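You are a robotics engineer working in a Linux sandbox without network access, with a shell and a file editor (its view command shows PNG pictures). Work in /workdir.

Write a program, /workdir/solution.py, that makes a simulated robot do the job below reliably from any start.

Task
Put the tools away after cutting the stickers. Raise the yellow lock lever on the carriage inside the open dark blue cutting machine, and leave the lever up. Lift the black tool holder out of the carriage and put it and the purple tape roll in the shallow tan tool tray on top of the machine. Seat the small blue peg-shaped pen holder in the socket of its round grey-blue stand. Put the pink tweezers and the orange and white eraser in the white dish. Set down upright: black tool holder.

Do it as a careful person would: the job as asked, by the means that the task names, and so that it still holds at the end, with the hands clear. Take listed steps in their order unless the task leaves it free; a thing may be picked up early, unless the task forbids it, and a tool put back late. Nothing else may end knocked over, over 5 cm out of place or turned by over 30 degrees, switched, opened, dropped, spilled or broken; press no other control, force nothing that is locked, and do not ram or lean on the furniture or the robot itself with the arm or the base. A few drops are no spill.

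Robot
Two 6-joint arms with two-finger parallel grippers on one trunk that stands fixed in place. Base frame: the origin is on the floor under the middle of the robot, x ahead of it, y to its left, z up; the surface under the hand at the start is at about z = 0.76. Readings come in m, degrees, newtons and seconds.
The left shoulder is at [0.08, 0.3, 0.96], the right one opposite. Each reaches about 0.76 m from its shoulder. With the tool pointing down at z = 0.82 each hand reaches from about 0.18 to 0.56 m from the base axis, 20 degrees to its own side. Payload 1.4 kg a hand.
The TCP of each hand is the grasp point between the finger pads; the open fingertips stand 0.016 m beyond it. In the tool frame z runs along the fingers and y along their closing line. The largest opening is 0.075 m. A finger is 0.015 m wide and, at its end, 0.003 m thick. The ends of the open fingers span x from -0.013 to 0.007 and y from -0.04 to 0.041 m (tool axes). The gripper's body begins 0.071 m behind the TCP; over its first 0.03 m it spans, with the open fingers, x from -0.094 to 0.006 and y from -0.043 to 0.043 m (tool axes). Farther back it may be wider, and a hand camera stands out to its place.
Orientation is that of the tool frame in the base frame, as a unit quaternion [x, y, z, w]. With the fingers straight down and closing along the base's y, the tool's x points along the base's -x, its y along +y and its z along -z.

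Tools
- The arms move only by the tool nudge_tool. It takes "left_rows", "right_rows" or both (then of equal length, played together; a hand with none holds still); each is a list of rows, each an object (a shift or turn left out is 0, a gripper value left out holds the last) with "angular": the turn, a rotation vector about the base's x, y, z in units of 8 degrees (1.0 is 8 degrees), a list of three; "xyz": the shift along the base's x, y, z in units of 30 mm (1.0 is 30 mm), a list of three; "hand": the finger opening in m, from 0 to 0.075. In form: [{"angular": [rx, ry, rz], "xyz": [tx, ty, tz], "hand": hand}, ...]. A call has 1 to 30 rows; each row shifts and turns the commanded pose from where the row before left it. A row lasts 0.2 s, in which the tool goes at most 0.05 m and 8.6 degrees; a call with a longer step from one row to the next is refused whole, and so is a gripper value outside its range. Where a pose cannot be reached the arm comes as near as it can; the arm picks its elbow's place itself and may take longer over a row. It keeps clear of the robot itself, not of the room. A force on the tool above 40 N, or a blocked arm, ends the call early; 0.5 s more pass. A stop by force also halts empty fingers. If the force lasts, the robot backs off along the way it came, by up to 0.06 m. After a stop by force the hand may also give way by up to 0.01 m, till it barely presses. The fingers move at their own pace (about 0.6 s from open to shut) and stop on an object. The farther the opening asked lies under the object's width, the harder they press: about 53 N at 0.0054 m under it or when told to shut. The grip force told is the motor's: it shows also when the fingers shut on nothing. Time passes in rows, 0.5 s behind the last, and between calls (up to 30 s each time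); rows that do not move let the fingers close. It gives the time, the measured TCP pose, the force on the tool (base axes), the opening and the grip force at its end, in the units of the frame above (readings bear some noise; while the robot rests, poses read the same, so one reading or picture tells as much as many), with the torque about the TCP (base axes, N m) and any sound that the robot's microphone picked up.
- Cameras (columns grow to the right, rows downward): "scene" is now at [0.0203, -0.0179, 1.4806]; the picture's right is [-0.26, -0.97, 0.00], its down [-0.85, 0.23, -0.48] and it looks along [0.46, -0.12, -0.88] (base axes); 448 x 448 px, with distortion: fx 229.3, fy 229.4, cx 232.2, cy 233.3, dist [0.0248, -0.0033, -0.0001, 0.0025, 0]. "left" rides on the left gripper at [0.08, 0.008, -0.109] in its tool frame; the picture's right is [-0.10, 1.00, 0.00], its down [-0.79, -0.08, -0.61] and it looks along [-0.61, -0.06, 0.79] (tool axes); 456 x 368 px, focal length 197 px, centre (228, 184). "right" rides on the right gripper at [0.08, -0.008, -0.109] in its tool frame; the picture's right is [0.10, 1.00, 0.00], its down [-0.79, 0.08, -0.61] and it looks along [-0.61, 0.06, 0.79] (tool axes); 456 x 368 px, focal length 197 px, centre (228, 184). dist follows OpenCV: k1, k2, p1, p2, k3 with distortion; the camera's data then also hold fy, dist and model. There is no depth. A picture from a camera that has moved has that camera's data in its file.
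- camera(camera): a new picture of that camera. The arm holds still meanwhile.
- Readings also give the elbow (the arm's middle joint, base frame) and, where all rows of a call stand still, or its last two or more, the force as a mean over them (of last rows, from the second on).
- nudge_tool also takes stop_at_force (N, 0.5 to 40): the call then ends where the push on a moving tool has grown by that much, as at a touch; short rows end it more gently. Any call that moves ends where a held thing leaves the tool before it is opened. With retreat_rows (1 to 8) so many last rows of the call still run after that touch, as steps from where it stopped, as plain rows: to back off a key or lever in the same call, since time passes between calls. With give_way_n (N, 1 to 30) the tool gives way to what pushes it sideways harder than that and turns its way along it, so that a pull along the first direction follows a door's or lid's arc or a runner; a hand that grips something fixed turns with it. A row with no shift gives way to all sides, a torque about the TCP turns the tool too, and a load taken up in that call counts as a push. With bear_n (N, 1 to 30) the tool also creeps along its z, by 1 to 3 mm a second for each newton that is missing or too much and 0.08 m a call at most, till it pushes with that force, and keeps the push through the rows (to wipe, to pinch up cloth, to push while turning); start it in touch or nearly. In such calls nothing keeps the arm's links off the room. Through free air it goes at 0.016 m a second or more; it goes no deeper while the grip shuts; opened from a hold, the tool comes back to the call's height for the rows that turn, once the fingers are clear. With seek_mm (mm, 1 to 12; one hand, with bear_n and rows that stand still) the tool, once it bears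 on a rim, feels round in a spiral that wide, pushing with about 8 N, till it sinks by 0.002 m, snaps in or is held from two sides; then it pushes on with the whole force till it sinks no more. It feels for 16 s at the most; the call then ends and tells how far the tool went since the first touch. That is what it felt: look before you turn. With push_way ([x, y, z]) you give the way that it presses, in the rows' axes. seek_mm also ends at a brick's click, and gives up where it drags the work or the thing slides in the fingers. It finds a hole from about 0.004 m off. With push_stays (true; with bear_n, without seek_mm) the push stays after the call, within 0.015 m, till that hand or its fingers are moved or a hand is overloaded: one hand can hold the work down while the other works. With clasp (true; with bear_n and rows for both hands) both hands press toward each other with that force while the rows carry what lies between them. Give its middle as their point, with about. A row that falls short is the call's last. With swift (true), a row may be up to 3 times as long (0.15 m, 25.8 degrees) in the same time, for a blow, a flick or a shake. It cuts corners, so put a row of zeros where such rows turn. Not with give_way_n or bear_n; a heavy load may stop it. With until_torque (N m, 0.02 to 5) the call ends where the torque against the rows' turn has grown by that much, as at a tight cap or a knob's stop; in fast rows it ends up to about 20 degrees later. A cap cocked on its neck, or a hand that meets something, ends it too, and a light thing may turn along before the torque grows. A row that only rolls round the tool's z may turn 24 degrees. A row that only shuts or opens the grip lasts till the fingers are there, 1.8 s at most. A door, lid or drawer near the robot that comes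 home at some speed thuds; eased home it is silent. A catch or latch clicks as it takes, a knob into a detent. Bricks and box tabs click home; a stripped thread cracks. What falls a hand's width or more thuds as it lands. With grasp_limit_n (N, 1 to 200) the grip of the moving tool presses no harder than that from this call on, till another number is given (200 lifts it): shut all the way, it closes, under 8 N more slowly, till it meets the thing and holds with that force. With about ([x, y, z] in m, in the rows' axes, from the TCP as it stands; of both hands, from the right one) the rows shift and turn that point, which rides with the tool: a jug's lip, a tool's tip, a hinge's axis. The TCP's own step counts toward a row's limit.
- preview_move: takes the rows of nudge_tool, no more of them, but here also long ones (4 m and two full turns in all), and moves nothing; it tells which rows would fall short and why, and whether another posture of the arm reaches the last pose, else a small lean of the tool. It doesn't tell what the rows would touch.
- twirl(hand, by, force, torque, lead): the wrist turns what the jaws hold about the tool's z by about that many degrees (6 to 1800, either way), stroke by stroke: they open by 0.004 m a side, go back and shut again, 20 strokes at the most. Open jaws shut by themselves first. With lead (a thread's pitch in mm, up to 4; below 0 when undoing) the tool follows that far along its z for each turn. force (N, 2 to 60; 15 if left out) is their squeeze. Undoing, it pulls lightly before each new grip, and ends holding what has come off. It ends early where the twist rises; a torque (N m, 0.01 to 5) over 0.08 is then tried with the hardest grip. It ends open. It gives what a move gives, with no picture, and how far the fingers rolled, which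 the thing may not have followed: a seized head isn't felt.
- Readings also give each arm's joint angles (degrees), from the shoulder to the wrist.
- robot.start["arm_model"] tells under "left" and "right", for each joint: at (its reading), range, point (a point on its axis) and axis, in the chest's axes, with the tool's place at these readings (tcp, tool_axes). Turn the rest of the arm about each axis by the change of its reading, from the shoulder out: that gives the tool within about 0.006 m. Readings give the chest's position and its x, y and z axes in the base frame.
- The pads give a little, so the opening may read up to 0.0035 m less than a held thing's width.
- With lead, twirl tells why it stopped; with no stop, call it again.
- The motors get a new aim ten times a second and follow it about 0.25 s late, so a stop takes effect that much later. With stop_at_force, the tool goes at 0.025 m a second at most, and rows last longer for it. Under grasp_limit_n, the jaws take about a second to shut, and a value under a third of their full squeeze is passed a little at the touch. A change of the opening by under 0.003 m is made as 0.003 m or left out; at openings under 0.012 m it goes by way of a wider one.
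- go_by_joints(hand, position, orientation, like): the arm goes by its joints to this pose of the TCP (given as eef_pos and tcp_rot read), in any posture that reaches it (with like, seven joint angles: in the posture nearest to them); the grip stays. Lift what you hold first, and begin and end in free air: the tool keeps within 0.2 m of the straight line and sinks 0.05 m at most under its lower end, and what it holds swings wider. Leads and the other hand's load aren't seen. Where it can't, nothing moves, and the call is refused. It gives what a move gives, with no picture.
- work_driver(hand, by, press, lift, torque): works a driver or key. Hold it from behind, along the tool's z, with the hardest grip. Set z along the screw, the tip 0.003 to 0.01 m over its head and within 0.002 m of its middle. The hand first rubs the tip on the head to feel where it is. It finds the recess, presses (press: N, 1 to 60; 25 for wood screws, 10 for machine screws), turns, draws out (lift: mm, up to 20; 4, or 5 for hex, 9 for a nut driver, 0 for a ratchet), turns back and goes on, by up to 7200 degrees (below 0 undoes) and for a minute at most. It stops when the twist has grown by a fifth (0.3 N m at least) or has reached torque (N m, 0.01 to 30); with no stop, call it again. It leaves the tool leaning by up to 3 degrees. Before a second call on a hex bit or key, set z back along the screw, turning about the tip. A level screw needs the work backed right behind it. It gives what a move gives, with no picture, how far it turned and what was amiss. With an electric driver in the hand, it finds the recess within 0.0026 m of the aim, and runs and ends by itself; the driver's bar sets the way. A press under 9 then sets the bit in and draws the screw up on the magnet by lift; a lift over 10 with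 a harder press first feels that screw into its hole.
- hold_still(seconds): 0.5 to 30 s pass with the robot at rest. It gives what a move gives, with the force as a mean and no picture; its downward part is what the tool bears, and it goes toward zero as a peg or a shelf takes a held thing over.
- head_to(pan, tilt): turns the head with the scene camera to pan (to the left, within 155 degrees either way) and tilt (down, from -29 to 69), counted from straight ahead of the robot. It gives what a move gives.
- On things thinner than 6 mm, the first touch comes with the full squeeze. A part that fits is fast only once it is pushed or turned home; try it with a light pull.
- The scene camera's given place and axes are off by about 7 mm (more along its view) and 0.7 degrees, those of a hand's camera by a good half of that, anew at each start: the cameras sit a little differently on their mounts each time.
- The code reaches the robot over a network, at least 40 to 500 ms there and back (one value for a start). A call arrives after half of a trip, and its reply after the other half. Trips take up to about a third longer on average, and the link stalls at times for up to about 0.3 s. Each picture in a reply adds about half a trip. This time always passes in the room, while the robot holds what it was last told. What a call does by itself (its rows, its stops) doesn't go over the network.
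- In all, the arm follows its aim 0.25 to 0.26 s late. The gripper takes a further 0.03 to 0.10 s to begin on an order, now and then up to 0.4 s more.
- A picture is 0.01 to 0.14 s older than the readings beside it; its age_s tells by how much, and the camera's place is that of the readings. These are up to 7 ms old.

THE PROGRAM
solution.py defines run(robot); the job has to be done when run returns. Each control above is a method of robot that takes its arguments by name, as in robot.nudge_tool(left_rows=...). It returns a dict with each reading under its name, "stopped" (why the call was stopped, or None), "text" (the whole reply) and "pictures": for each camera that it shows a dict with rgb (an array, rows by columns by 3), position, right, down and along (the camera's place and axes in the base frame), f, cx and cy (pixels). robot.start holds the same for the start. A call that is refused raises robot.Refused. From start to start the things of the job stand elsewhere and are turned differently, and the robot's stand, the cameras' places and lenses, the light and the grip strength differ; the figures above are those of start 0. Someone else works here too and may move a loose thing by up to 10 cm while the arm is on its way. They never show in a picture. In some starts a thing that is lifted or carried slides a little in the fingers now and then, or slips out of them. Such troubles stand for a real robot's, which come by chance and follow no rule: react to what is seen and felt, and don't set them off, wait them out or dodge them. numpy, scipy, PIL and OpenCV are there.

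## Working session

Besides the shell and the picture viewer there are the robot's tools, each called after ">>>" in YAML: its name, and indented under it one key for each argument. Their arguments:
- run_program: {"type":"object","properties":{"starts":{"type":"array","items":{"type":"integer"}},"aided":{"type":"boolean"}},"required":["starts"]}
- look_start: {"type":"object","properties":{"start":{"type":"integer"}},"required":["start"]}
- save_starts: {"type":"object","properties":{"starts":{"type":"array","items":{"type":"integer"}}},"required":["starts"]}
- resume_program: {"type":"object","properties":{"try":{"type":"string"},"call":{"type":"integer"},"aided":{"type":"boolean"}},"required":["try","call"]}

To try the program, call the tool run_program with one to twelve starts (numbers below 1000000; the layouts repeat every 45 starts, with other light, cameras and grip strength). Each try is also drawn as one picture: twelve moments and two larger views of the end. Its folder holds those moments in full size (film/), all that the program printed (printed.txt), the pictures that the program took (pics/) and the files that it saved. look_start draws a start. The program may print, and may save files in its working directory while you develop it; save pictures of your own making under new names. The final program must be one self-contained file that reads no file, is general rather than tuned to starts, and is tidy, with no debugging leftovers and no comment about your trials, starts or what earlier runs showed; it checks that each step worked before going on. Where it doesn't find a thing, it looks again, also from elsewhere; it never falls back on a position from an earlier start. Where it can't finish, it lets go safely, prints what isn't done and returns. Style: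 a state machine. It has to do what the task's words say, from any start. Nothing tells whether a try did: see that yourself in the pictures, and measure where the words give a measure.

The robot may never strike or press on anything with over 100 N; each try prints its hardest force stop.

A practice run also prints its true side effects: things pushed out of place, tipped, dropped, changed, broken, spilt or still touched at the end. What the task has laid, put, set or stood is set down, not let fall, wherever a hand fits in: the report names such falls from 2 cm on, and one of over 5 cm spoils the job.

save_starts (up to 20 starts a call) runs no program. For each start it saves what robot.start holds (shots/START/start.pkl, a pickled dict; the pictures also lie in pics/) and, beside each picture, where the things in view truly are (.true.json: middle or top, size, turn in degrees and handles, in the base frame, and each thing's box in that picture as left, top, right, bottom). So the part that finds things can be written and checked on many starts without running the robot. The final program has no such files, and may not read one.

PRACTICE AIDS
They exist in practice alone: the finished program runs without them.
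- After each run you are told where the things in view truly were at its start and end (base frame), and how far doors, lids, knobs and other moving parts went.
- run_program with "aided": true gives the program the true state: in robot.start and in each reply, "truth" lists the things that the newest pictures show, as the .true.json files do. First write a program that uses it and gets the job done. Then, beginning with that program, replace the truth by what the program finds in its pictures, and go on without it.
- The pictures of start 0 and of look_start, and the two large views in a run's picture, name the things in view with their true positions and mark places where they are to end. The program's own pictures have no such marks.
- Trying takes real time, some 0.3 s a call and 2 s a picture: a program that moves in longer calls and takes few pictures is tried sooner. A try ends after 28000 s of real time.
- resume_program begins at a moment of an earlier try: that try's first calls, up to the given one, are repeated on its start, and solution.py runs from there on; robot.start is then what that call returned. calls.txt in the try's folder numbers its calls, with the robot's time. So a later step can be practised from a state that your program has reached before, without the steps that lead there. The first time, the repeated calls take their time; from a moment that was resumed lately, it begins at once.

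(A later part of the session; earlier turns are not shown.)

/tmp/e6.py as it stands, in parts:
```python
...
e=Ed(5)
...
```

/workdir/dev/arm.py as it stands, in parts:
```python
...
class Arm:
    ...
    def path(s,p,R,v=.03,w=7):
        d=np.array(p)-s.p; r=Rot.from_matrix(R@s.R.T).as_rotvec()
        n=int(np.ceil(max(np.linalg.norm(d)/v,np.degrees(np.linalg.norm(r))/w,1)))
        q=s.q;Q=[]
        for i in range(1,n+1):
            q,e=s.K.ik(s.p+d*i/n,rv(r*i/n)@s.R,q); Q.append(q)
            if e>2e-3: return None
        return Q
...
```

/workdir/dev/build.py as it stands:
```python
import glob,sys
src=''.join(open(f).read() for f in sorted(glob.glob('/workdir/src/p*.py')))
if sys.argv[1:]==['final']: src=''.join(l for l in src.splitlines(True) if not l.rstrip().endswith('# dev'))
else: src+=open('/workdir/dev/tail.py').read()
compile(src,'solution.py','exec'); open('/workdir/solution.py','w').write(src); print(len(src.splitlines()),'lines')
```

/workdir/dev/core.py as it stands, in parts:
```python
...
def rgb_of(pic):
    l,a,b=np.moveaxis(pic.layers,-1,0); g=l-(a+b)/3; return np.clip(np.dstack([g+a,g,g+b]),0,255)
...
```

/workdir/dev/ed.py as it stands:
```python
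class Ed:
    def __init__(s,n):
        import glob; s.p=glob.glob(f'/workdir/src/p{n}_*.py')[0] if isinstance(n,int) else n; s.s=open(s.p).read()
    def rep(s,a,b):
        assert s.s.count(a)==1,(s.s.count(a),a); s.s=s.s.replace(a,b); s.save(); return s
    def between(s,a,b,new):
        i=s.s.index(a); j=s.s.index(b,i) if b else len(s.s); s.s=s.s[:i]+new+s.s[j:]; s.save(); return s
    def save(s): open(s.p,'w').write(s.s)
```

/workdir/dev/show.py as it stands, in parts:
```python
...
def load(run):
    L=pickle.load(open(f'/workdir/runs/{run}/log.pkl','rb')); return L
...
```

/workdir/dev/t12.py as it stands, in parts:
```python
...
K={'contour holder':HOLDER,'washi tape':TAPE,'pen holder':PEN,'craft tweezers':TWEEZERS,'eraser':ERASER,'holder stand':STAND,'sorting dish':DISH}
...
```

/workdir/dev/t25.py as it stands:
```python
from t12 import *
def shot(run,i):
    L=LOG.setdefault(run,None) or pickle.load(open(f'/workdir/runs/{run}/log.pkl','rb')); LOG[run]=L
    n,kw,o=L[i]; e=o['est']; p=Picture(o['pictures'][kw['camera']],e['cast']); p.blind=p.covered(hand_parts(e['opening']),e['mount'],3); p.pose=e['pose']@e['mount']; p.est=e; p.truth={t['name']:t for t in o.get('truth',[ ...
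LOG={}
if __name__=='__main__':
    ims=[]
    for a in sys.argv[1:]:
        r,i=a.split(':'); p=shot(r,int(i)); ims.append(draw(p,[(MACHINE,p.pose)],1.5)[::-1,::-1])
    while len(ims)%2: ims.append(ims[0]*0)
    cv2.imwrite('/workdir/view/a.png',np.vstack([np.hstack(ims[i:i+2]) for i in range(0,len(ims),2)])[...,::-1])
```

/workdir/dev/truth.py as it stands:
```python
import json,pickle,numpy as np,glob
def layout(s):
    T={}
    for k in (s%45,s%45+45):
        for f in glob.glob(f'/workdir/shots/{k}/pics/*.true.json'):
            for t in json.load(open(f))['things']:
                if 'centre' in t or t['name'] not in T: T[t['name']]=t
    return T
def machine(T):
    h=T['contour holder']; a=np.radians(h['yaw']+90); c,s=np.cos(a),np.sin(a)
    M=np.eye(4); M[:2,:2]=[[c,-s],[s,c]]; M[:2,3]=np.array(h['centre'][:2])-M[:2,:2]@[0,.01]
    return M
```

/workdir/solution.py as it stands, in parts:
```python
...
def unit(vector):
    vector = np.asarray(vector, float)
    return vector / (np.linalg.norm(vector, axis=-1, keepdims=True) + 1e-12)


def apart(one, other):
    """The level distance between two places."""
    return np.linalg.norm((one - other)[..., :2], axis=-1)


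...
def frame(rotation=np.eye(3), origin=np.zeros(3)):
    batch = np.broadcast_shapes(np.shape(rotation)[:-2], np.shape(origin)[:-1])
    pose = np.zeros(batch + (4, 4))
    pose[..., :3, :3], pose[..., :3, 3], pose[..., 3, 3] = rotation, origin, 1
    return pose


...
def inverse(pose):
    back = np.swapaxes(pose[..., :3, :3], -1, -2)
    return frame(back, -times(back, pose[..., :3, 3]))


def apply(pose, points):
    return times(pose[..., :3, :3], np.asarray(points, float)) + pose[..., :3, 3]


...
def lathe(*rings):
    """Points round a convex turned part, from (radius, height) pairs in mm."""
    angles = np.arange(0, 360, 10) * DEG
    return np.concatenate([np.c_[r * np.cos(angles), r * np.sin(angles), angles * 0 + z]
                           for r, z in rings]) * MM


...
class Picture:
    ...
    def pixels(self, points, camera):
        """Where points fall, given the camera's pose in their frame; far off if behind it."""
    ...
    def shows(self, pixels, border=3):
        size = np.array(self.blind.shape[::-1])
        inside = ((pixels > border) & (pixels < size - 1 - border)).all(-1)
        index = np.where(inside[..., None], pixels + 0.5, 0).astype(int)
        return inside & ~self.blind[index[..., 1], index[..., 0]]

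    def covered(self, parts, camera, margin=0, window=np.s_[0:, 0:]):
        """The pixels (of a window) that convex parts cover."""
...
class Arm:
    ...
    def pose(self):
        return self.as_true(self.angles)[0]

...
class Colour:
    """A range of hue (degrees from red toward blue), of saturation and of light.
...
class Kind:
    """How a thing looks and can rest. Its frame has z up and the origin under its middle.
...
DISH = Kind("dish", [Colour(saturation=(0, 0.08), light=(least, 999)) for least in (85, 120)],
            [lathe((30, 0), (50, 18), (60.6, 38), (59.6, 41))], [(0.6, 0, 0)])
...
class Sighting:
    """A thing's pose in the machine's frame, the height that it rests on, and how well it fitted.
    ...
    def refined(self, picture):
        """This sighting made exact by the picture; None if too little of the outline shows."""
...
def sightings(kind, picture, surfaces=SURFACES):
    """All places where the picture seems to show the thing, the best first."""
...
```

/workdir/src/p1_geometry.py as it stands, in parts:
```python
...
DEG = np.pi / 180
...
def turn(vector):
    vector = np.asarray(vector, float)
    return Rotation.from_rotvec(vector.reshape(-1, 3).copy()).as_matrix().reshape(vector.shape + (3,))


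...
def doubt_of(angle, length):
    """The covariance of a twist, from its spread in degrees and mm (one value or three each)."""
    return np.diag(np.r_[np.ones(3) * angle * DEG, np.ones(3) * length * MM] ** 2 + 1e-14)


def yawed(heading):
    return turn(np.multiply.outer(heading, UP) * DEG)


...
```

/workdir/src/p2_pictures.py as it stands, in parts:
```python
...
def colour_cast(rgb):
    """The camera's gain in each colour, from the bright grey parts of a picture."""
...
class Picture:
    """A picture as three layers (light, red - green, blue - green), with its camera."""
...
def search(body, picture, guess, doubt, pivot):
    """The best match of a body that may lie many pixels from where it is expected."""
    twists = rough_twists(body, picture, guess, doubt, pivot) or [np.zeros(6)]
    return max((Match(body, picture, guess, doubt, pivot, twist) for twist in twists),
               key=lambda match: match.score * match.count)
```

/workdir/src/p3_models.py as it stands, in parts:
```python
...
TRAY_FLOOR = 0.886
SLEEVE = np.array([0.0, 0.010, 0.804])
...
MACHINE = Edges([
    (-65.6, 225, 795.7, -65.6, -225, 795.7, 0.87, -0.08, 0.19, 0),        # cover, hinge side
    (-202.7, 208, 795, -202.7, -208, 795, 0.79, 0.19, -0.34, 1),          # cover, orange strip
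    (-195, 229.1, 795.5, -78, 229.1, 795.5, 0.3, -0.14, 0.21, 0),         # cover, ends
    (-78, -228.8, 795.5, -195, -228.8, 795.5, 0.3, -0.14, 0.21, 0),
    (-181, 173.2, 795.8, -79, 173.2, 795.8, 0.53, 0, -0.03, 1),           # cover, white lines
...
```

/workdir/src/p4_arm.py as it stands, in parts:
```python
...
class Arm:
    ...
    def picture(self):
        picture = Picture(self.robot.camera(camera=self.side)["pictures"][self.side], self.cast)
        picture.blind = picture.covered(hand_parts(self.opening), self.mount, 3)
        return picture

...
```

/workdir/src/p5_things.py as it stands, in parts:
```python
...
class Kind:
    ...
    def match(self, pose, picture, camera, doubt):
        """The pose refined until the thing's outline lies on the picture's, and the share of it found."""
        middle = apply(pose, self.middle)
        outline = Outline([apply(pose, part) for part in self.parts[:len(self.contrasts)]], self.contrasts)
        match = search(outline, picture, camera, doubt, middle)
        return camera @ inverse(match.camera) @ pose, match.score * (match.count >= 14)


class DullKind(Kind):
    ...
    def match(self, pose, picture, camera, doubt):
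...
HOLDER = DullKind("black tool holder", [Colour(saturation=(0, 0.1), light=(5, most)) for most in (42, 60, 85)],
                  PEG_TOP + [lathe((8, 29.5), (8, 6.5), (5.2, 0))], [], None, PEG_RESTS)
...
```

```bash
cd /workdir/dev && cat > t43.py <<'E'
# collect hand pictures by kind into a cache
from t26 import *
import glob,os
out=[]
for d in sorted(glob.glob('/workdir/runs/0[12][0789]_*')):
    r=os.path.basename(d)
    if r[:3] not in('017','018','020'): continue
    L=LOG[r]=pickle.load(open(d+'/log.pkl','rb')); last={}
    for i,(n,kw,o) in enumerate(L):
        if not isinstance(o,dict): continue
        for t in o.get('truth',[]) or []:
            if 'centre' in t: last[t['name']]=t
        if n!='camera' or 'est' not in o or 'sure' not in o['est']: continue
        p=shot(r,i); p.sure=p.est['sure']; e=p.est
        if e['load']: p.blind|=p.covered([q for kk in K.values() if kk.name==e['load'][0] for q in kk.parts],inverse(e['load'][1])@e['mount'],4)
        t=last.get('sorting dish')
        if not t: continue
        c=apply(p.B,t['centre'])
        if np.linalg.norm(c-p.pose[:3,3])<.36 and p.shows(p.pixels(c[None],p.pose),-30)[0] if False else (np.linalg.norm(c-p.pose[:3,3])<.36 and 'sorting dish' in p.truth and e['load'] and e['load'][0] in('tweezers','eraser')) or (np.linalg.norm(c-p.pose[:3,3])<.36 and 'sorting dish' in p.truth and i%3==0):
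            p.layers=p.layers.astype(np.float16); out.append((r,i,p,c))
    LOG[r]=None
pickle.dump(out,open('dish.pkl','wb')); print(len(out))
E
OMP_NUM_THREADS=1 python t43.py; cat t12.py | head -20; cat > t44.py <<'E'
from t26 import *
import solution as S
D=pickle.load(open('dish.pkl','rb')); bad=[]; E=[]
for r,i,p,c in D:
    p.layers=p.layers.astype(np.float32); el=np.degrees(np.arcsin(unit(p.pose[:3,3]-c)[2]))
    s=[s for s in sightings(DISH,p) if apart(s.middle,c)<.08]; s=s[0] if s else None
    k=Sighting(DISH,frame(origin=[c[0]+.003,c[1]-.002,.76]),.76,1).refined(p)
    f=lambda s:'%.2f%s %3.0f'%(s.score,'*' if s.exact else ' ',apart(s.middle,c)*1e3) if s else '   none  '
    E.append((apart(s.middle,c) if s else np.nan,apart(k.middle,c) if k else np.nan))
    if not(s and s.exact and apart(s.middle,c)<.008 and k and apart(k.middle,c)<.008):
        print(r[4:],i,'el %2.0f'%el,'L' if p.est['load'] else ' ',p.sure,f(s),'|',f(k)); bad.append(p)
print(len(D),len(bad),np.nanmedian(E,0)*1e3)
ims=[cv2.resize((255*(rgb_of(p)/255.).clip(0,1)**.8).astype('uint8')[::-1,::-1],(228,184)) for p in bad[:30]]
while len(ims)%6: ims.append(ims[0]*0)
cv2.imwrite('/workdir/view/a.png',np.vstack([np.hstack(ims[i:i+6]) for i in range(0,len(ims),6)])[...,::-1])
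E
OMP_NUM_THREADS=1 python t44.py
```

```text
141
from core import *
import time,types
K={'contour holder':HOLDER,'washi tape':TAPE,'pen holder':PEN,'craft tweezers':TWEEZERS,'eraser':ERASER,'holder stand':STAND,'sorting dish':DISH}
def world(s):
    T=layout(s); B=inverse(machine(T)); S=pickle.load(open(f'/workdir/shots/{s}/start.pkl','rb')); r=types.SimpleNamespace(start=S); A=[Arm(r,h) for h in('left','right')]
    for a in A: a.base=B
    th={}
    for n,k in K.items():
        t=T.get(n,{})
        if k is STAND: th[k]=Sighting(k,frame(origin=[-.239,.1,.76]),.76,1); continue
        if 'centre' not in t: continue
        P=B@frame(yawed(t['yaw']),[*t['centre'][:2],.804 if k is HOLDER else .76])
        if t['tilt']>45: P=P@frame(yawed(60))@frame(turn([0,73*DEG,0]),[-.024,0,.0043])
        th[k]=Sighting(k,P,.804 if k is HOLDER else .76,1)
    return A,th
def desc(P): 
    z=P[:3,2]; h=np.degrees(np.arctan2(-P[0,1],P[1,1])); l=np.degrees(np.arctan2(z[:2]@[np.cos(h*DEG),np.sin(h*DEG)],-z[2])); return '%d/%d'%(h,l)+('/r%d'%np.degrees(np.arcsin(P[2,1])) if abs(P[2,1])>.05 else '')
if __name__=='__main__':
  for s in map(int,sys.argv[1:]):
    A,th=world(s); t0=time.time(); out=[]
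start1 33 el 11   True    none   |    none  
start1 186 el 19   False 0.66   43 | 0.72*   6
start1 196 el 41 L False 0.55*   2 |    none  
start10 162 el 48   False    none   |    none  
start11 147 el 22   True    none   |    none  
start11 177 el 37   False 0.36   35 | 0.81*   7
start12 374 el 38 L False 0.83    3 |    none  
start5 159 el 12   True    none   |    none  
start5 186 el 37   True 0.85    8 | 0.86*   4
start5 189 el 27   False 0.79   16 | 0.72*   5
start5 200 el 42 L True 0.85    4 |    none  
start6 144 el 19   True    none   |    none  
start6 180 el 54   True 0.69    9 |    none  
start8 183 el 28   True    none   |    none  
start8 213 el 19   True 0.59   46 | 0.71*   8
start9 138 el 21   True    none   |    none  
start9 150 el 25   True    none   |    none  
start9 189 el 18   True 0.46   55 |    none  
start9 197 el 40 L False 0.83    3 |    none  
start13 24 el  9   True    none   |    none  
start13 42 el  9   True    none   |    none  
start13 180 el 42   True 0.39   13 |    none  
start14 147 el 15   False    none   |    none  
start14 183 el 16   True    none   |    none  
start14 192 el 41 L True 0.43   27 |    none  
start15 138 el 14   False 0.70   45 |    none  
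start15 180 el 25   True 0.51   27 | 0.78*   3
start15 192 el 43 L True 0.59*   2 |    none  
start16 186 el 26   False    none   |    none  
start17 36 el 15   True    none   |    none  
start17 150 el 43   True    none   |    none  
start17 183 el 28   True 0.46   20 |    none  
start18 36 el 12   True    none   |    none  
start18 150 el 32   True    none   |    none  
start19 39 el 11   True    none   |    none  
start19 186 el 42 L True 0.78*   3 |    none  
start12 267 el 30   True    none   |    none  
start12 303 el 25   True 0.30   27 | 0.74*   3
start2 153 el 13   True 0.58   65 |    none  
start2 186 el 11   False    none   |    none  
start2 201 el 18 L False 0.71   33 |    none  
start2 238 el 16 L False    none   |    none  
start2 240 el 18 L False    none   |    none  
start2 242 el 27 L True 0.78   20 |    none  
start2 281 el 17 L False 0.55   72 |    none  
start2 314 el 18 L False 0.61   54 |    none  
start2 357 el 16 L False    none   |    none  
start2 359 el 20 L False    none   | 0.86*  11
start22 15 el 18   True    none   |    none  
start22 18 el 13   True    none   |    none  
start22 39 el  8   True    none   |    none  
start23 147 el 27   True    none   |    none  
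start25 156 el 23   False    none   |    none  
start25 207 el 19   False 0.62   42 |    none  
start26 162 el 20 L False 0.66   34 |    none  
start26 166 el 19 L False 0.61   46 |    none  
start26 170 el 19 L False 0.62   48 |    none  
start26 174 el 20 L True 0.63   51 |    none  
start26 178 el 19 L False 0.62   49 |    none  
start26 182 el 20 L False 0.64   47 |    none  
start26 219 el 20 L False 0.64   46 |    none  
start26 223 el 19 L False 0.61   57 |    none  
start26 256 el 20 L False 0.64   44 |    none  
start26 258 el 19 L False    none   | 0.79*   4
start26 293 el 20 L False 0.66   42 |    none  
start26 297 el 18 L False 0.60   61 |    none  
start26 333 el  3   False    none   |    none  
start26 341 el 20 L True 0.63   54 |    none  
start26 376 el 16 L False    none   |    none  
start26 415 el 17 L False 0.58   67 |    none  
start26 445 el 16 L False    none   |    none  
start26 480 el 16 L False    none   |    none  
141 72 [3.3 2.3]
```

View /workdir/view/a.png

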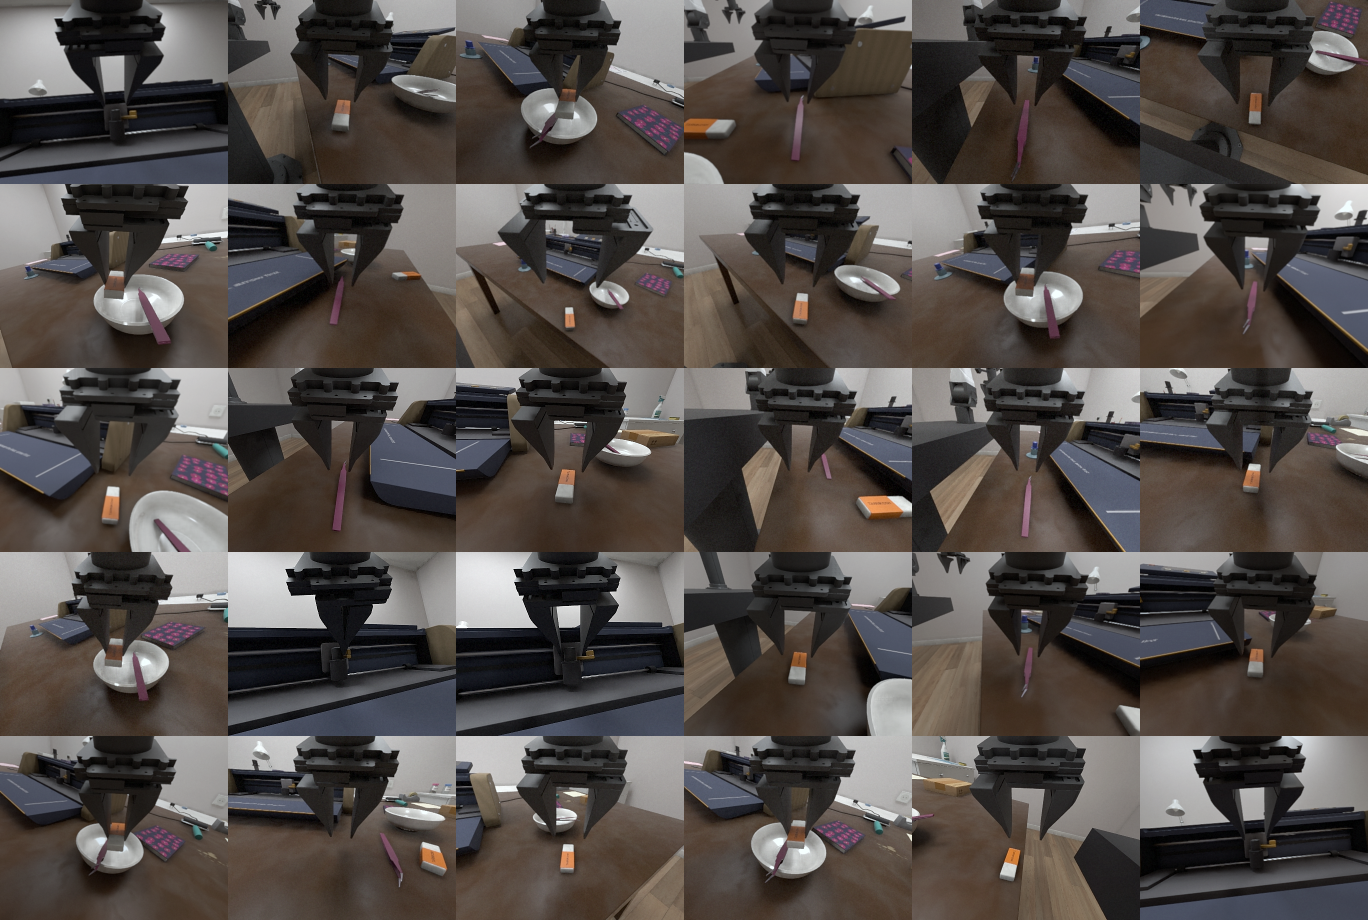

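```bash
cd /workdir/dev && cat > t44.py <<'E'
from t26 import *
import solution as S
D=[d for d in pickle.load(open('dish.pkl','rb')) if d[2].shows(d[2].pixels(apply(frame(origin=[*d[3][:2],.76]),lathe((60,40))),d[2].pose)).mean()>.45]
for d in D: d[2].layers=d[2].layers.astype(np.float32)
G=lambda *l:[Colour(saturation=(0, 0.08), light=(least, 999)) for least in l]
RIM=[lathe((60.6,38),(59.6,41))]; WALL=[lathe((30, 0), (50, 18), (60.6, 38))]
V={'now':DISH,'rim':Kind('dish',G(85,120,160),RIM,[(0.6,0,0)],(Colour(saturation=(0,.2),light=(25,999)),WALL)),
 'rim4':Kind('dish',G(85,120,160),RIM,[(0.4,0,0)],(Colour(saturation=(0,.2),light=(25,999)),WALL)),
 'whole3':Kind('dish',G(85,120,55),DISH.parts,[(0.3,0,0)])}
R={}
for nm in sys.argv[1:]:
  kd=V[nm]; R[nm]=[]
  for r,i,p,c in D:
    s=[s for s in sightings(kd,p) if apart(s.middle,c)<.08]; s=s[0] if s else None
    k=Sighting(kd,frame(origin=[c[0]+.003,c[1]-.002,.76]),.76,1).refined(p)
    f=lambda s:'%.2f%s%3.0f'%(s.score,'*' if s.exact else ' ',apart(s.middle,c)*1e3) if s else '  none  '
    R[nm].append((f(s)+' '+f(k),bool(s and s.exact and apart(s.middle,c)<.008),bool(k and apart(k.middle,c)<.008)))
for n,(r,i,p,c) in enumerate(D):
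    if not all(R[nm][n][1] and R[nm][n][2] for nm in R): print(r[9:],i,'el %2.0f'%np.degrees(np.arcsin(unit(p.pose[:3,3]-c)[2])),'L' if p.est['load'] else ' ',int(p.sure),' | '.join(R[nm][n][0] for nm in R))
print(len(D),{nm:np.sum([x[1:] for x in R[nm]],0) for nm in R})
E
OMP_NUM_THREADS=1 python t44.py now rim rim4 whole3
```

```text
1 186 el 19   0 0.66  43 0.72*  6 | 0.90*  8 0.94*  7 | 0.90*  8 0.94*  7 | 0.68  42 0.72*  7
1 196 el 41 L 0 0.55*  2   none   | 0.70*  2 0.98*  2 | 0.70*  2 0.98*  2 | 0.54*  2   none  
11 177 el 37   0 0.36  35 0.81*  7 | 0.66*  7 0.94*  6 | 0.66*  7 0.94*  6 | 0.36  35 0.84*  7
12 374 el 38 L 0 0.83   3   none   | 0.83*  1 0.78*  1 | 0.83*  1 0.78*  1 | 0.83   3   none  
5 186 el 37   1 0.85   8 0.86*  4 | 0.93*  2 0.95*  2 | 0.93*  2 0.95*  2 | 0.85   8 0.86*  4
5 189 el 27   0 0.79  16 0.72*  5 | 0.94*  4 0.92*  4 | 0.94*  4 0.92*  4 | 0.79  16 0.74*  3
5 200 el 42 L 1 0.85   4   none   | 0.91*  2 0.95*  2 | 0.91*  2 0.95*  2 | 0.85   4   none  
8 213 el 19   1 0.59  46 0.71*  8 | 0.89*  8 1.00*  8 | 0.89*  8 1.00*  8 | 0.74* 11 0.74*  9
9 197 el 40 L 0 0.83   3   none   | 0.82*  3 0.85*  3 | 0.82*  3 0.85*  3 | 0.83   3   none  
14 192 el 41 L 1 0.43  27   none   | 0.67*  1 0.95*  1 | 0.67*  1 0.95*  1 | 0.56*  3 0.72*  3
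15 138 el 14   0 0.70  45   none   | 0.85*  7 0.98* 10 | 0.85*  7 0.98* 10 | 0.83  22   none  
15 180 el 25   1 0.51  27 0.78*  3 | 0.78*  4 1.00*  4 | 0.78*  4 1.00*  4 | 0.52  26 0.78*  3
15 192 el 43 L 1 0.59*  2   none   | 0.68*  2 0.95*  2 | 0.68*  2 0.95*  2 | 0.59*  2   none  
17 183 el 28   1 0.46  20   none   | 0.71*  3 0.92*  3 | 0.71*  3 0.92*  3 | 0.47  19   none  
19 186 el 42 L 1 0.78*  3   none   | 0.93*  3 0.98*  3 | 0.94*  3 0.98*  3 | 0.85   4   none  
20 200 el 43 L 1 0.80*  2 0.73*  1 | 0.95*  2 1.00*  2 | 0.95*  2 1.00*  2 | 0.87   3   none  
12 300 el 46   1 0.84*  1 0.72*  1 | 0.97*  2 0.96*  2 | 0.98*  2 0.98*  2 | 0.97   2 0.74*  2
12 303 el 25   1 0.30  27 0.74*  3 | 0.30  16 0.96*  3 | 0.30  16 0.96*  3 | 0.55*  3 0.77*  2
2 153 el 13   1 0.58  65   none   | 0.79*  1 1.00*  4 | 0.79*  1 1.00*  4 | 0.64  47 0.72* 16
2 186 el 11   0   none     none   | 0.82*  4 0.96*  3 | 0.82*  4 0.96*  3 |   none     none  
2 201 el 18 L 0 0.71  33   none   | 0.86*  4 0.96*  4 | 0.86*  4 0.96*  4 | 0.85  14   none  
2 238 el 16 L 0   none     none   | 0.66* 12 0.92*  8 | 0.66* 12 0.92*  8 |   none     none  
2 240 el 18 L 0   none     none   | 0.35  37   none   | 0.35  37   none   |   none     none  
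2 242 el 27 L 1 0.78  20   none   | 0.94*  2 1.00*  2 | 0.94*  2 1.00*  2 | 0.78  20   none  
2 281 el 17 L 0 0.55  72   none   | 0.91*  5 0.90*  5 | 0.91*  5 0.90*  5 | 0.55  72   none  
2 314 el 18 L 0 0.61  54   none   | 0.85*  6 0.86*  6 | 0.85*  6 0.86*  6 | 0.82  21   none  
2 357 el 16 L 0   none     none   | 0.69* 10 0.86*  6 | 0.70* 11 0.92*  8 |   none     none  
2 359 el 20 L 0   none   0.86* 11 | 0.59* 13 0.76* 11 | 0.61* 13 0.76* 11 |   none   0.90* 11
22 203 el 41 L 0 0.80*  3 0.74*  3 | 0.91*  3 0.95*  3 | 0.91*  3 0.95*  3 | 0.85   5   none  
23 180 el 38   1 0.85*  4 0.84*  4 | 0.95*  2 0.98*  2 | 0.95*  2 0.98*  2 | 0.86   7 0.84*  4
23 201 el 45 L 0 0.64*  0 0.85*  0 | 0.69*  0 0.97*  0 | 0.69*  0 0.97*  0 | 0.66*  0   none  
25 207 el 19   0 0.62  42   none   | 0.83* 12 0.89* 12 | 0.83* 12 0.93* 12 | 0.62  42   none  
26 162 el 20 L 0 0.66  34   none   | 0.91*  7 0.90*  7 | 0.91*  7 0.90*  7 | 0.89   5   none  
26 164 el 17 L 0 0.69*  3 0.80*  2 | 0.63   5   none   | 0.63   5   none   | 0.71*  2 0.80*  2
26 166 el 19 L 0 0.61  46   none   | 0.92*  9 0.90*  9 | 0.92*  9 0.90*  9 | 0.89   9   none  
26 170 el 19 L 0 0.62  48   none   | 0.95*  8 0.94*  8 | 0.95*  8 0.94*  8 | 0.88  10   none  
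26 174 el 20 L 1 0.63  51   none   | 0.94*  8 0.94*  8 | 0.94*  8 0.94*  8 | 0.90  13   none  
26 178 el 19 L 0 0.62  49   none   | 0.92*  9 0.92*  9 | 0.92*  9 0.92*  9 | 0.89  12   none  
26 182 el 20 L 0 0.64  47   none   | 0.94*  8 0.92*  7 | 0.94*  8 0.92*  7 | 0.88  11   none  
26 219 el 20 L 0 0.64  46   none   | 0.93*  8 0.92*  8 | 0.93*  8 0.92*  8 | 0.89  10   none  
26 223 el 19 L 0 0.61  57   none   | 0.92*  9 0.90*  9 | 0.92*  9 0.90*  9 | 0.86  16   none  
26 256 el 20 L 0 0.64  44   none   | 0.93*  8 0.90*  8 | 0.93*  8 0.90*  8 | 0.90   9   none  
26 258 el 19 L 0   none   0.79*  4 | 0.70*  6 0.81*  7 | 0.70*  6   none   |   none   0.83*  2
26 293 el 20 L 0 0.66  42   none   | 0.93*  8 0.92*  8 | 0.93*  8 0.92*  8 | 0.89  10   none  
26 297 el 18 L 0 0.60  61   none   | 0.91* 11 0.90* 10 | 0.91* 11 0.90* 10 | 0.86  16   none  
26 333 el  3   0   none     none   |   none     none   |   none     none   |   none     none  
26 341 el 20 L 1 0.63  54   none   | 0.95*  6 0.96*  6 | 0.95*  7 0.96*  6 | 0.89  13   none  
26 376 el 16 L 0   none     none   | 0.81* 12 0.94* 11 | 0.81* 12 0.94* 11 |   none     none  
26 415 el 17 L 0 0.58  67   none   | 0.92* 10 0.92* 10 | 0.92* 10 0.92* 10 | 0.85  16   none  
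26 445 el 16 L 0   none     none   | 0.92* 11 0.92* 10 | 0.92* 11 0.92* 10 |   none     none  
26 480 el 16 L 0   none     none   | 0.91* 10 0.94* 10 | 0.91* 10 0.94* 10 |   none     none  
113 {'now': array([71, 75]), 'rim': array([95, 96]), 'rim4': array([95, 95]), 'whole3': array([68, 73])}
```

```bash
cd /workdir && cp -r src src_bak5 && python - <<'E'
import sys; sys.path.insert(0,'dev')
from ed import Ed
Ed(5).rep('''DISH = Kind("dish", [Colour(saturation=(0, 0.08), light=(least, 999)) for least in (85, 120)],
            [lathe((30, 0), (50, 18), (60.6, 38), (59.6, 41))], [(0.6, 0, 0)])
''','''DISH = Kind("dish", [Colour(saturation=(0, 0.08), light=(least, 999)) for least in (85, 120, 160)],
            [lathe((60.6, 38), (59.6, 41))], [(0.6, 0, 0)],
            (Colour(saturation=(0, 0.2), light=(25, 999)), [lathe((30, 0), (50, 18), (60.6, 38))]))
''')
E
python dev/build.py; cd dev; cat core.py | head -30; cat > t45.py <<'E'
from t26 import *
import glob,os
OLD=Kind("dish", [Colour(saturation=(0, 0.08), light=(least, 999)) for least in (85, 120)],[lathe((30, 0), (50, 18), (60.6, 38), (59.6, 41))], [(0.6, 0, 0)])
for d in sorted(glob.glob('/workdir/runs/0[12][0789]_*')):
    r=os.path.basename(d)
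    if r[:3] not in('017','018','020'): continue
    L=pickle.load(open(d+'/log.pkl','rb')); B=inverse(machine(layout(int(r.split('start')[1])%45))); out=[]
    I=[i for i,(n,kw,o) in enumerate(L) if n=='camera' and kw['camera']=='scene' and any(t['name']=='sorting dish' and 'centre' in t for t in o['truth'])]
    for i in I[:1]+I[-1:]:
        o=L[i][2]; sh=o['pictures']['scene']; p=Picture(sh,colour_cast(sh['rgb'])); p.pose=search(MACHINE,p,B@p.pose,doubt_of(.7,8),SLEEVE).camera
        c=apply(B,[t for t in o['truth'] if t['name']=='sorting dish' and 'centre' in t][0]['centre'])
        for k in(OLD,DISH):
            S=sightings(k,p); g=[s for s in S if apart(s.middle,c)<.04]; b=[s for s in S if apart(s.middle,c)>.04]
            out.append(('%.2f %2.0f'%(g[0].score,apart(g[0].middle,c)*1e3) if g else 'none   ')+(' (%.2f)'%b[0].score if b else '       '))
    print(r,' | '.join(out))
E
OMP_NUM_THREADS=1 python t45.py
```

```text
1945 lines
import glob,sys,pickle
sys.path.insert(0,'/workdir/dev')
for f in sorted(glob.glob('/workdir/src/p*.py')): exec(compile(open(f).read(),f,'exec'))
exec(open('/workdir/dev/tail.py').read())
from truth import layout,machine
from mont import mont
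np.set_printoptions(precision=2,suppress=True,linewidth=170)
def views(run):
    L=pickle.load(open(run+'/log.pkl','rb')); V=[]; last=dict(L[0][2]); cast={}
    for i,(n,kw,o) in enumerate(L[1:]):
        last.update(o)
        if n=='camera':
            h=kw['camera']; raw=o['pictures'][h]; cast.setdefault(h,colour_cast(raw['rgb']))
            d=dict(h=h,raw=raw,pic=Picture(raw,cast[h]),tag=o.get('tag'),truth={t['name']:t for t in o.get('truth',[])},call=i+1)
            if h!='scene':
                d['tool']=frame(Rotation.from_quat(last[h+'_tcp_rot']).as_matrix(),last[h+'_eef_pos']); d['w']=last[h+'_gripper_width']; d['q']=np.radians(last[h+'_joint angles'])[[0,1,3,4,5,6]]
            V.append(d)
    return V,L[0][2]
def rgb_of(pic):
    l,a,b=np.moveaxis(pic.layers,-1,0); g=l-(a+b)/3; return np.clip(np.dstack([g+a,g,g+b]),0,255)
def draw(pic,items,sc=2,g=.6):
    a=(255*(rgb_of(pic)/255.)**g).astype('uint8'); a[pic.blind]=a[pic.blind]*.7; a=cv2.resize(a,None,fx=sc,fy=sc,interpolation=cv2.INTER_CUBIC)
    for body,cam in items:
        e,P,q,n,ok=find_edges(body,pic,cam,2); uv=pic.pixels(P,cam); good=ok&(np.linalg.norm(q-uv,axis=1)<1.2)
        for u,k in zip(uv,good): cv2.circle(a,tuple(((u+.5)*sc).astype(int)),1,(0,255,0) if k else (255,0,0),-1)
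    return a
017_start1 0.92  1 (0.43) | 0.94  1 (0.40) | 0.94  2 (0.43) | 0.96  1 (0.43)
017_start10 0.97  2 (0.43) | 0.98  3 (0.42) | 0.96  1 (0.41) | 0.97  2 (0.39)
017_start11 0.94  2 (0.41) | 0.95  2 (0.39) | 0.93  2 (0.42) | 0.94  2 (0.40)
017_start12 0.95  2 (0.43) | 0.98  2 (0.39) | 0.94  1 (0.42) | 0.96  2 (0.38)
017_start5 0.98  0 (0.44) | 0.99  1 (0.41) | 0.97  0 (0.42) | 0.98  1 (0.40)
017_start6 0.98  3 (0.41) | 0.98  2 (0.38) | 0.98  1 (0.41) | 0.98  1 (0.39)
017_start8 0.93  3 (0.40) | 0.97  2 (0.38) | 0.94  3 (0.43) | 0.97  2 (0.39)
017_start9 0.91  1 (0.40) | 0.92  1 (0.38) | 0.92  1 (0.41) | 0.94  2 (0.39)
018_start13 0.98  1 (0.42) | 0.98  2 (0.40) | 0.97  2 (0.44) | 0.97  2 (0.40)
018_start14 0.97  2 (0.44) | 0.97  1 (0.41) | 0.96  2 (0.43) | 0.98  1 (0.41)
018_start15 0.97  2 (0.42) | 0.97  1 (0.39) | 0.96  2 (0.42) | 0.97  1 (0.39)
018_start16 0.93  2 (0.40) | 0.95  2 (0.37) | 0.93  1 (0.42) | 0.95  1 (0.39)
018_start17 0.97  1 (0.42) | 0.98  1 (0.40) | 0.95  1 (0.43) | 0.96  1 (0.40)
018_start18 0.94  1 (0.44) | 0.95  1 (0.41) | 0.93  1 (0.43) | 0.95  1 (0.41)
018_start19 0.97  1 (0.43) | 0.98  2 (0.40) | 0.97  1 (0.44) | 0.97  0 (0.40)
018_start20 0.97  2 (0.43) | 0.97  4 (0.40) | 0.96  1 (0.46) | 0.97  3 (0.42)
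020_start12 0.95  2 (0.42) | 0.98  2 (0.39) | 0.94  1 (0.41) | 0.97  2 (0.39)
020_start2 0.88  3 (0.42) | 0.94  2 (0.40) | 0.87  5 (0.41) | 0.91  3 (0.39)
020_start22 0.98  1 (0.40) | 0.98  1 (0.37) | 0.95  1 (0.40) | 0.96  2 (0.37)
020_start23 0.96  1 (0.41) | 0.97  2 (0.39) | 0.95  0 (0.42) | 0.97  1 (0.41)
020_start25 0.97  2 (0.56) | 0.97  2 (0.55) | 0.94  2 (0.49) | 0.97  1 (0.47)
020_start26 0.93  5 (0.42) | 0.96  2 (0.41) | 0.94  4 (0.42) | 0.97  1 (0.41)
```

```bash
cd /workdir/dev && cat t34.py; cat > t46.py <<'E'
# cache: hand pictures with the free holder in view (table or tray)
from t26 import *
import glob,os
out=[]
for d in sorted(glob.glob('/workdir/runs/0[12]*_*')):
    r=os.path.basename(d)
    if r[:3] not in('016','017','018','020'): continue
    L=LOG[r]=pickle.load(open(d+'/log.pkl','rb')); m=0
    for i,(n,kw,o) in enumerate(L):
        if n!='camera' or 'est' not in o or 'sure' not in o['est'] or o['est']['load']: continue
        t={t['name']:t for t in o['truth']}.get('contour holder',{})
        if 'centre' not in t or abs(t['centre'][2]-.829)<.01: continue
        p=shot(r,i); p.sure=p.est['sure']; c=apply(p.B,t['centre'])
        if np.linalg.norm(c-p.pose[:3,3])<.36 and p.shows(p.pixels(c[None],p.pose),0)[0]:
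            m+=c[2]>.85
            if c[2]<.85 or m<3: p.layers=p.layers.astype(np.float16); out.append((r,i,p,c,t))
    LOG[r]=None
pickle.dump(out,open('holder.pkl','wb')); print(len(out))
E
OMP_NUM_THREADS=1 python t46.py; cat > t47.py <<'E'
from t26 import *
D=pickle.load(open('holder.pkl','rb')); ims=[]; T=[]
for r,i,p,c,t in D:
    p.layers=p.layers.astype(np.float32)
    f=lambda s:'%.2f%s%s%3.0f'%(s.score,'*' if s.exact else ' ',' ' if s.upright else 'L',apart(s.middle,c)*1e3) if s else '  none   '
    if c[2]>.85:
        rot=np.eye(3), *yawed(np.arange(0, 360, 45)) @ turn([0, 73 * DEG, 0]); u,*l=(HOLDER.match(frame(R,[c[0]+.002,c[1]-.002,TRAY_FLOOR]),p,p.pose,doubt_of(0,4))[1] for R in rot); T.append('%.2f/%.2f'%(u,max(l))); continue
    S=sightings(HOLDER,p); g=[s for s in S if apart(s.middle,c)<.06]; b=[s for s in S if apart(s.middle,c)>.06]
    k=HOLDER.match(frame(origin=[c[0]+.003,c[1]-.002,.76]),p,p.pose,doubt_of(0,(6,6,1 if p.sure else 5))) if t['tilt']<20 else None
    e=HOLDER.match(frame(origin=[c[0]+.01,c[1]-.05,.76]),p,p.pose,doubt_of(0,(6,6,1 if p.sure else 5)))[1]
    print(r[4:],i,'tilt %2d el %2.0f'%(t['tilt'],np.degrees(np.arcsin(unit(p.pose[:3,3]-c)[2]))),int(p.sure),f(g[0] if g else None),'| track',k and '%.2f %s'%(k[1],np.round((k[0][:2,3]-c[:2])*1e3)),'| empty %.2f'%e,'| false',f(b[0] if b else None))
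print(' '.join(T))
E
OMP_NUM_THREADS=1 python t47.py
```

```text
from t26 import *
import glob,os
for r in sys.argv[1:]:
    L=LOG[r]=pickle.load(open(f'/workdir/runs/{r}/log.pkl','rb')); n_=0; t={}; seen=set()
    for i,(n,kw,o) in enumerate(L):
        if not isinstance(o,dict): continue
        T={t['name']:t for t in o.get('truth',[]) or []}; t=T.get('contour holder',t)
        if n!='camera' or 'est' not in o or 'sure' not in o['est'] or o['est']['load'] or 'centre' not in t: continue
        p=shot(r,i); p.sure=p.est['sure']; c=apply(p.B,t['centre']); d=np.linalg.norm(c-p.pose[:3,3])
        if apart(c,SLEEVE)<.015 or d>.4 or not p.shows(p.pixels(c[None],p.pose))[0] or p.pose[2,3]<c[2]: continue
        fl=TRAY_FLOOR if c[2]>.88 else COVER_TOP if c[2]>.8 else TABLE
        key=(fl,tuple(np.round(p.pose[:3,3]*30)))
        if key in seen or sum(k[0]==fl for k in seen)>=(3 if fl==TRAY_FLOOR else 6): continue
        seen.add(key); t0=time.time(); out=''
        if fl==TRAY_FLOOR:
            import core; core.trace=lambda *a: print(*a,end=' '); print(stands_in_tray(p,c),stands_in_tray(p,c-[0,.035,0]),end=' ')
        else:
            S=sightings(HOLDER,p); out=' | '.join('%.2f%s %s %s'%(s.score,'*'*s.exact,'up' if s.upright else 'ly%d'%heading_of(s.pose),np.round((s.middle-c)*1e3)) for s in S[:2])
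            f=Sighting(HOLDER,frame(origin=[c[0]+.003,c[1]-.003,fl]),fl,.5).refined(p); out+=' follow-up %s'%(f and '%.2f %s'%(f.score,np.round((f.middle-c)*1e3)))
        print(r[2:],i,fl,'t%d d%.2f'%(t['tilt'],d),out,'%.1fs'%(time.time()-t0))Traceback (most recent call last):
  File "/workdir/dev/t46.py", line 8, in <module>
    L=LOG[r]=pickle.load(open(d+'/log.pkl','rb')); m=0
                         ~~~~^^^^^^^^^^^^^^^^^^^
FileNotFoundError: [Errno 2] No such file or directory: '/workdir/runs/016_start12/log.pkl'
Traceback (most recent call last):
  File "/workdir/dev/t47.py", line 2, in <module>
    D=pickle.load(open('holder.pkl','rb')); ims=[]; T=[]
                  ~~~~^^^^^^^^^^^^^^^^^^^
FileNotFoundError: [Errno 2] No such file or directory: 'holder.pkl'
```

```bash
cd /workdir/dev && sed -i "s/in('016','017'/in('017'/" t46.py && export OMP_NUM_THREADS=1 && python t46.py && python t47.py
```

```text
59
start12 145 tilt  0 el 45 1 0.89*   0 | track 1.09 [-0. -0.] | empty 0.31 | false 0.50 L427
start12 152 tilt  0 el 47 1 0.90*   0 | track 1.04 [-1.  0.] | empty 0.31 | false 0.43 L412
start12 155 tilt 77 el 37 1 0.94*L  1 | track None | empty 0.30 | false 0.67 L273
start12 158 tilt 77 el 63 1 0.85*L  2 | track None | empty 0.30 | false 0.63 L434
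start12 160 tilt 77 el 59 1 0.78*L  4 | track None | empty 0.30 | false 0.73*L202
start12 108 tilt  0 el 44 1 0.93*   1 | track 1.09 [ 1. -0.] | empty 0.32 | false 0.51 L420
start12 111 tilt  0 el 10 0 0.74   25 | track 0.72 [-7. -2.] | empty 0.44 | false 0.77 L131
start12 119 tilt  0 el 43 1 0.95*   1 | track 1.14 [-0. -1.] | empty 0.30 | false   none   
start12 122 tilt  0 el 11 0   none    | track 0.62 [-17.  -2.] | empty 0.36 | false 0.79 L133
start12 130 tilt  0 el 43 1 0.96*   1 | track 1.15 [-0. -1.] | empty 0.30 | false   none   
start12 133 tilt  0 el 11 0 0.70   29 | track 0.61 [-13.  -2.] | empty 0.37 | false 0.76 L362
start12 136 tilt  0 el 10 0 0.37   12 | track 0.64 [ 6. -2.] | empty 0.38 | false 0.70 L144
start12 144 tilt  0 el 43 1 0.96*   1 | track 1.13 [-1. -0.] | empty 0.31 | false   none   
start12 147 tilt  0 el 12 0 0.75   21 | track 0.60 [-14.  -2.] | empty 0.35 | false 0.75 L138
start12 150 tilt  0 el 10 0   none    | track 0.61 [ 8. -3.] | empty 0.42 | false 0.73 L133
start12 159 tilt  0 el 43 1 0.96*   1 | track 1.14 [-0. -0.] | empty 0.30 | false   none   
start12 162 tilt  0 el 12 0 0.63   14 | track 0.61 [-16.  -2.] | empty 0.36 | false 0.76 L136
start12 170 tilt  0 el 44 1 0.97*   1 | track 1.15 [-1. -0.] | empty 0.30 | false   none   
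start12 173 tilt  0 el 12 0 0.72   17 | track 0.64 [-7. -3.] | empty 0.34 | false 0.61 L147
start12 176 tilt  0 el 11 0 0.30   13 | track 0.55 [13. -3.] | empty 0.32 | false 0.71 L131
start12 184 tilt  0 el 43 1 0.97*   1 | track 1.14 [-0. -0.] | empty 0.30 | false   none   
start12 187 tilt  0 el 12 0 0.57   28 | track 0.63 [-16.  -1.] | empty 0.35 | false 0.76 L378
start12 233 tilt  0 el 31 1 0.99*   3 | track 1.15 [ 1. -1.] | empty 0.30 | false 0.81 L358
start12 235 tilt  0 el 26 1 0.98*   3 | track 1.08 [ 2. -3.] | empty 0.25 | false 0.62 L323
start12 257 tilt  0 el 43 1 1.01*   1 | track 1.15 [-0. -1.] | empty 0.30 | false 0.72 L297
0.81/0.71 0.89/0.46 0.84/0.80 0.83/0.74 0.80/0.78 0.97/0.73 0.99/0.77 0.82/0.78 0.83/0.72 0.95/0.82 0.95/0.75 0.83/0.71 0.94/0.80 0.91/0.87 0.90/0.81 0.82/0.75 0.75/0.72 0.87/0.74 0.78/0.72 0.84/0.72 0.88/0.75 0.78/0.78 0.92/0.73 0.89/0.74 0.85/0.74 0.87/0.82 1.00/0.78 1.02/0.89 0.90/0.77 0.95/0.77 0.95/0.79 0.89/0.82 1.02/0.95 1.06/0.72
```

```bash
cd /workdir && python - <<'E'
import sys; sys.path.insert(0,'dev')
from ed import Ed
Ed(5).between('''        dull = np.clip(1.5 - np.hypot(red, blue) / 0.14, 0, 1)
''','''
        def fit(trial):''','''        dull = np.clip(1.5 - np.hypot(red, blue) / 0.14, 0, 1)
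        own = light[picture.covered(self.parts, inverse(pose) @ camera) & (dull > 0.7) & (light < 110)]
        if len(own) < 10:
            return pose, 0
        dull *= np.clip(2.2 - 2 * abs(np.log((light + 5) / (np.median(own) + 5))), 0, 1)
''')
E
sed -n '/^class DullKind/,/^PEG_TOP/p' src/p5_things.py; cat dev/ed.py; cd dev; OMP_NUM_THREADS=1 python t47.py
```

```text
class DullKind(Kind):
    """A dark grey thing. Its edges are too weak to follow, so it is matched by its area."""

    def match(self, pose, picture, camera, doubt):
        light, red, blue = tints(cv2.GaussianBlur(picture.layers, (0, 0), 0.8))
        dull = np.clip(1.5 - np.hypot(red, blue) / 0.14, 0, 1)
        own = light[picture.covered(self.parts, inverse(pose) @ camera) & (dull > 0.7) & (light < 110)]
        if len(own) < 10:
            return pose, 0
        dull *= np.clip(2.2 - 2 * abs(np.log((light + 5) / (np.median(own) + 5))), 0, 1)

        def fit(trial):
            body, halo = (picture.covered(self.parts, inverse(trial) @ camera, margin) & ~picture.blind
                          for margin in (0, 3))
            shown = picture.shows(picture.pixels(apply(trial, self.points), camera)).mean()
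            return dull[body].mean() - dull[halo & ~body].mean() if body.sum() > 20 and shown > 0.6 else 0

        axes = np.sqrt(doubt)[2:5]
        for size in (1, 1, 0.5, 0.5, 0.25, 0.12):
            steps = np.array(list(product((0, -size, size), repeat=3))) @ axes
            pose = max(twisted(pose, steps[:27 if axes[0, 2] > DEG else 9], apply(pose, self.middle)), key=fit)
        return pose, 0.3 + fit(pose)


PEG_TOP = [lathe((13.5, 29.5), (13.5, 32)), lathe((8.7, 32), (8.7, 48.7), (7.6, 50))]
class Ed:
    def __init__(s,n):
        import glob; s.p=glob.glob(f'/workdir/src/p{n}_*.py')[0] if isinstance(n,int) else n; s.s=open(s.p).read()
    def rep(s,a,b):
        assert s.s.count(a)==1,(s.s.count(a),a); s.s=s.s.replace(a,b); s.save(); return s
    def between(s,a,b,new):
        i=s.s.index(a); j=s.s.index(b,i) if b else len(s.s); s.s=s.s[:i]+new+s.s[j:]; s.save(); return s
    def save(s): open(s.p,'w').write(s.s)
start12 145 tilt  0 el 45 1 0.81*   0 | track 0.93 [-0. -0.] | empty 0.00 | false 0.58*L119
start12 152 tilt  0 el 47 1 0.81*   0 | track 0.87 [-1.  0.] | empty 0.00 | false 0.43 L412
start12 155 tilt 77 el 37 1 0.87*L  1 | track None | empty 0.00 | false 0.67 L273
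start12 158 tilt 77 el 63 1 0.88*L  3 | track None | empty 0.30 | false 0.63 L434
start12 160 tilt 77 el 59 1 0.90*L  2 | track None | empty 0.30 | false 0.74*L204
start12 108 tilt  0 el 44 1 0.85*   2 | track 0.93 [ 1. -0.] | empty 0.00 | false 0.51 L420
start12 111 tilt  0 el 10 0 0.80*  23 | track 0.91 [-13.  -1.] | empty 0.38 | false 0.70 L139
start12 119 tilt  0 el 43 1 0.92*   1 | track 1.07 [-0. -1.] | empty 0.00 | false   none   
start12 122 tilt  0 el 11 0   none    | track 0.90 [-17.  -2.] | empty 0.36 | false 0.79 L133
start12 130 tilt  0 el 43 1 0.93*   1 | track 1.08 [-0. -1.] | empty 0.00 | false   none   
start12 133 tilt  0 el 11 0 0.77*  32 | track 0.93 [-15.  -2.] | empty 0.38 | false 0.57 L328
start12 136 tilt  0 el 10 0 0.54*  15 | track 0.74 [ 8. -2.] | empty 0.37 | false 0.70 L144
start12 144 tilt  0 el 43 1 0.92*   1 | track 1.06 [-1. -0.] | empty 0.00 | false   none   
start12 147 tilt  0 el 12 0 0.82*  24 | track 0.94 [-14.  -2.] | empty 0.38 | false 0.75 L133
start12 150 tilt  0 el 10 0   none    | track 0.72 [ 8. -3.] | empty 0.37 | false 0.73 L133
start12 159 tilt  0 el 43 1 0.92*   1 | track 1.05 [-0. -0.] | empty 0.00 | false   none   
start12 162 tilt  0 el 12 0 0.76*  19 | track 0.93 [-16.  -2.] | empty 0.39 | false 0.54 L334
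start12 170 tilt  0 el 44 1 0.92*   1 | track 1.05 [-1. -0.] | empty 0.00 | false   none   
start12 173 tilt  0 el 12 0 0.83*  16 | track 0.94 [-16.  -1.] | empty 0.38 | false 0.47 L124
start12 176 tilt  0 el 11 0 0.30   13 | track 0.72 [ 5. -4.] | empty 0.39 | false 0.72*L128
start12 184 tilt  0 el 43 1 0.93*   1 | track 1.05 [-0. -0.] | empty 0.00 | false   none   
start12 187 tilt  0 el 12 0 0.75*  20 | track 0.95 [-17.  -1.] | empty 0.37 | false 0.73 L133
start12 233 tilt  0 el 31 1 0.96*   3 | track 1.09 [ 1. -1.] | empty 0.00 | false 0.81 L358
start12 235 tilt  0 el 26 1 0.97*   4 | track 1.05 [ 2. -3.] | empty 0.30 | false 0.62 L323
start12 257 tilt  0 el 43 1 0.97*   1 | track 1.07 [-1. -0.] | empty 0.00 | false 0.72 L297
0.81/0.72 0.82/0.43 0.81/0.93 0.81/0.81 0.77/0.88 0.95/0.77 0.97/0.78 0.82/0.79 0.83/0.83 0.92/0.84 0.92/0.76 0.84/0.77 0.90/0.81 0.87/0.97 0.92/0.93 0.83/0.77 0.77/0.77 0.87/0.76 0.79/0.84 0.84/0.77 0.84/0.79 0.77/0.87 0.90/0.79 0.89/0.78 0.85/0.77 0.87/0.88 0.96/0.78 0.99/0.91 0.89/0.78 0.95/0.78 0.97/0.77 0.91/0.82 0.97/0.88 1.01/0.70
```

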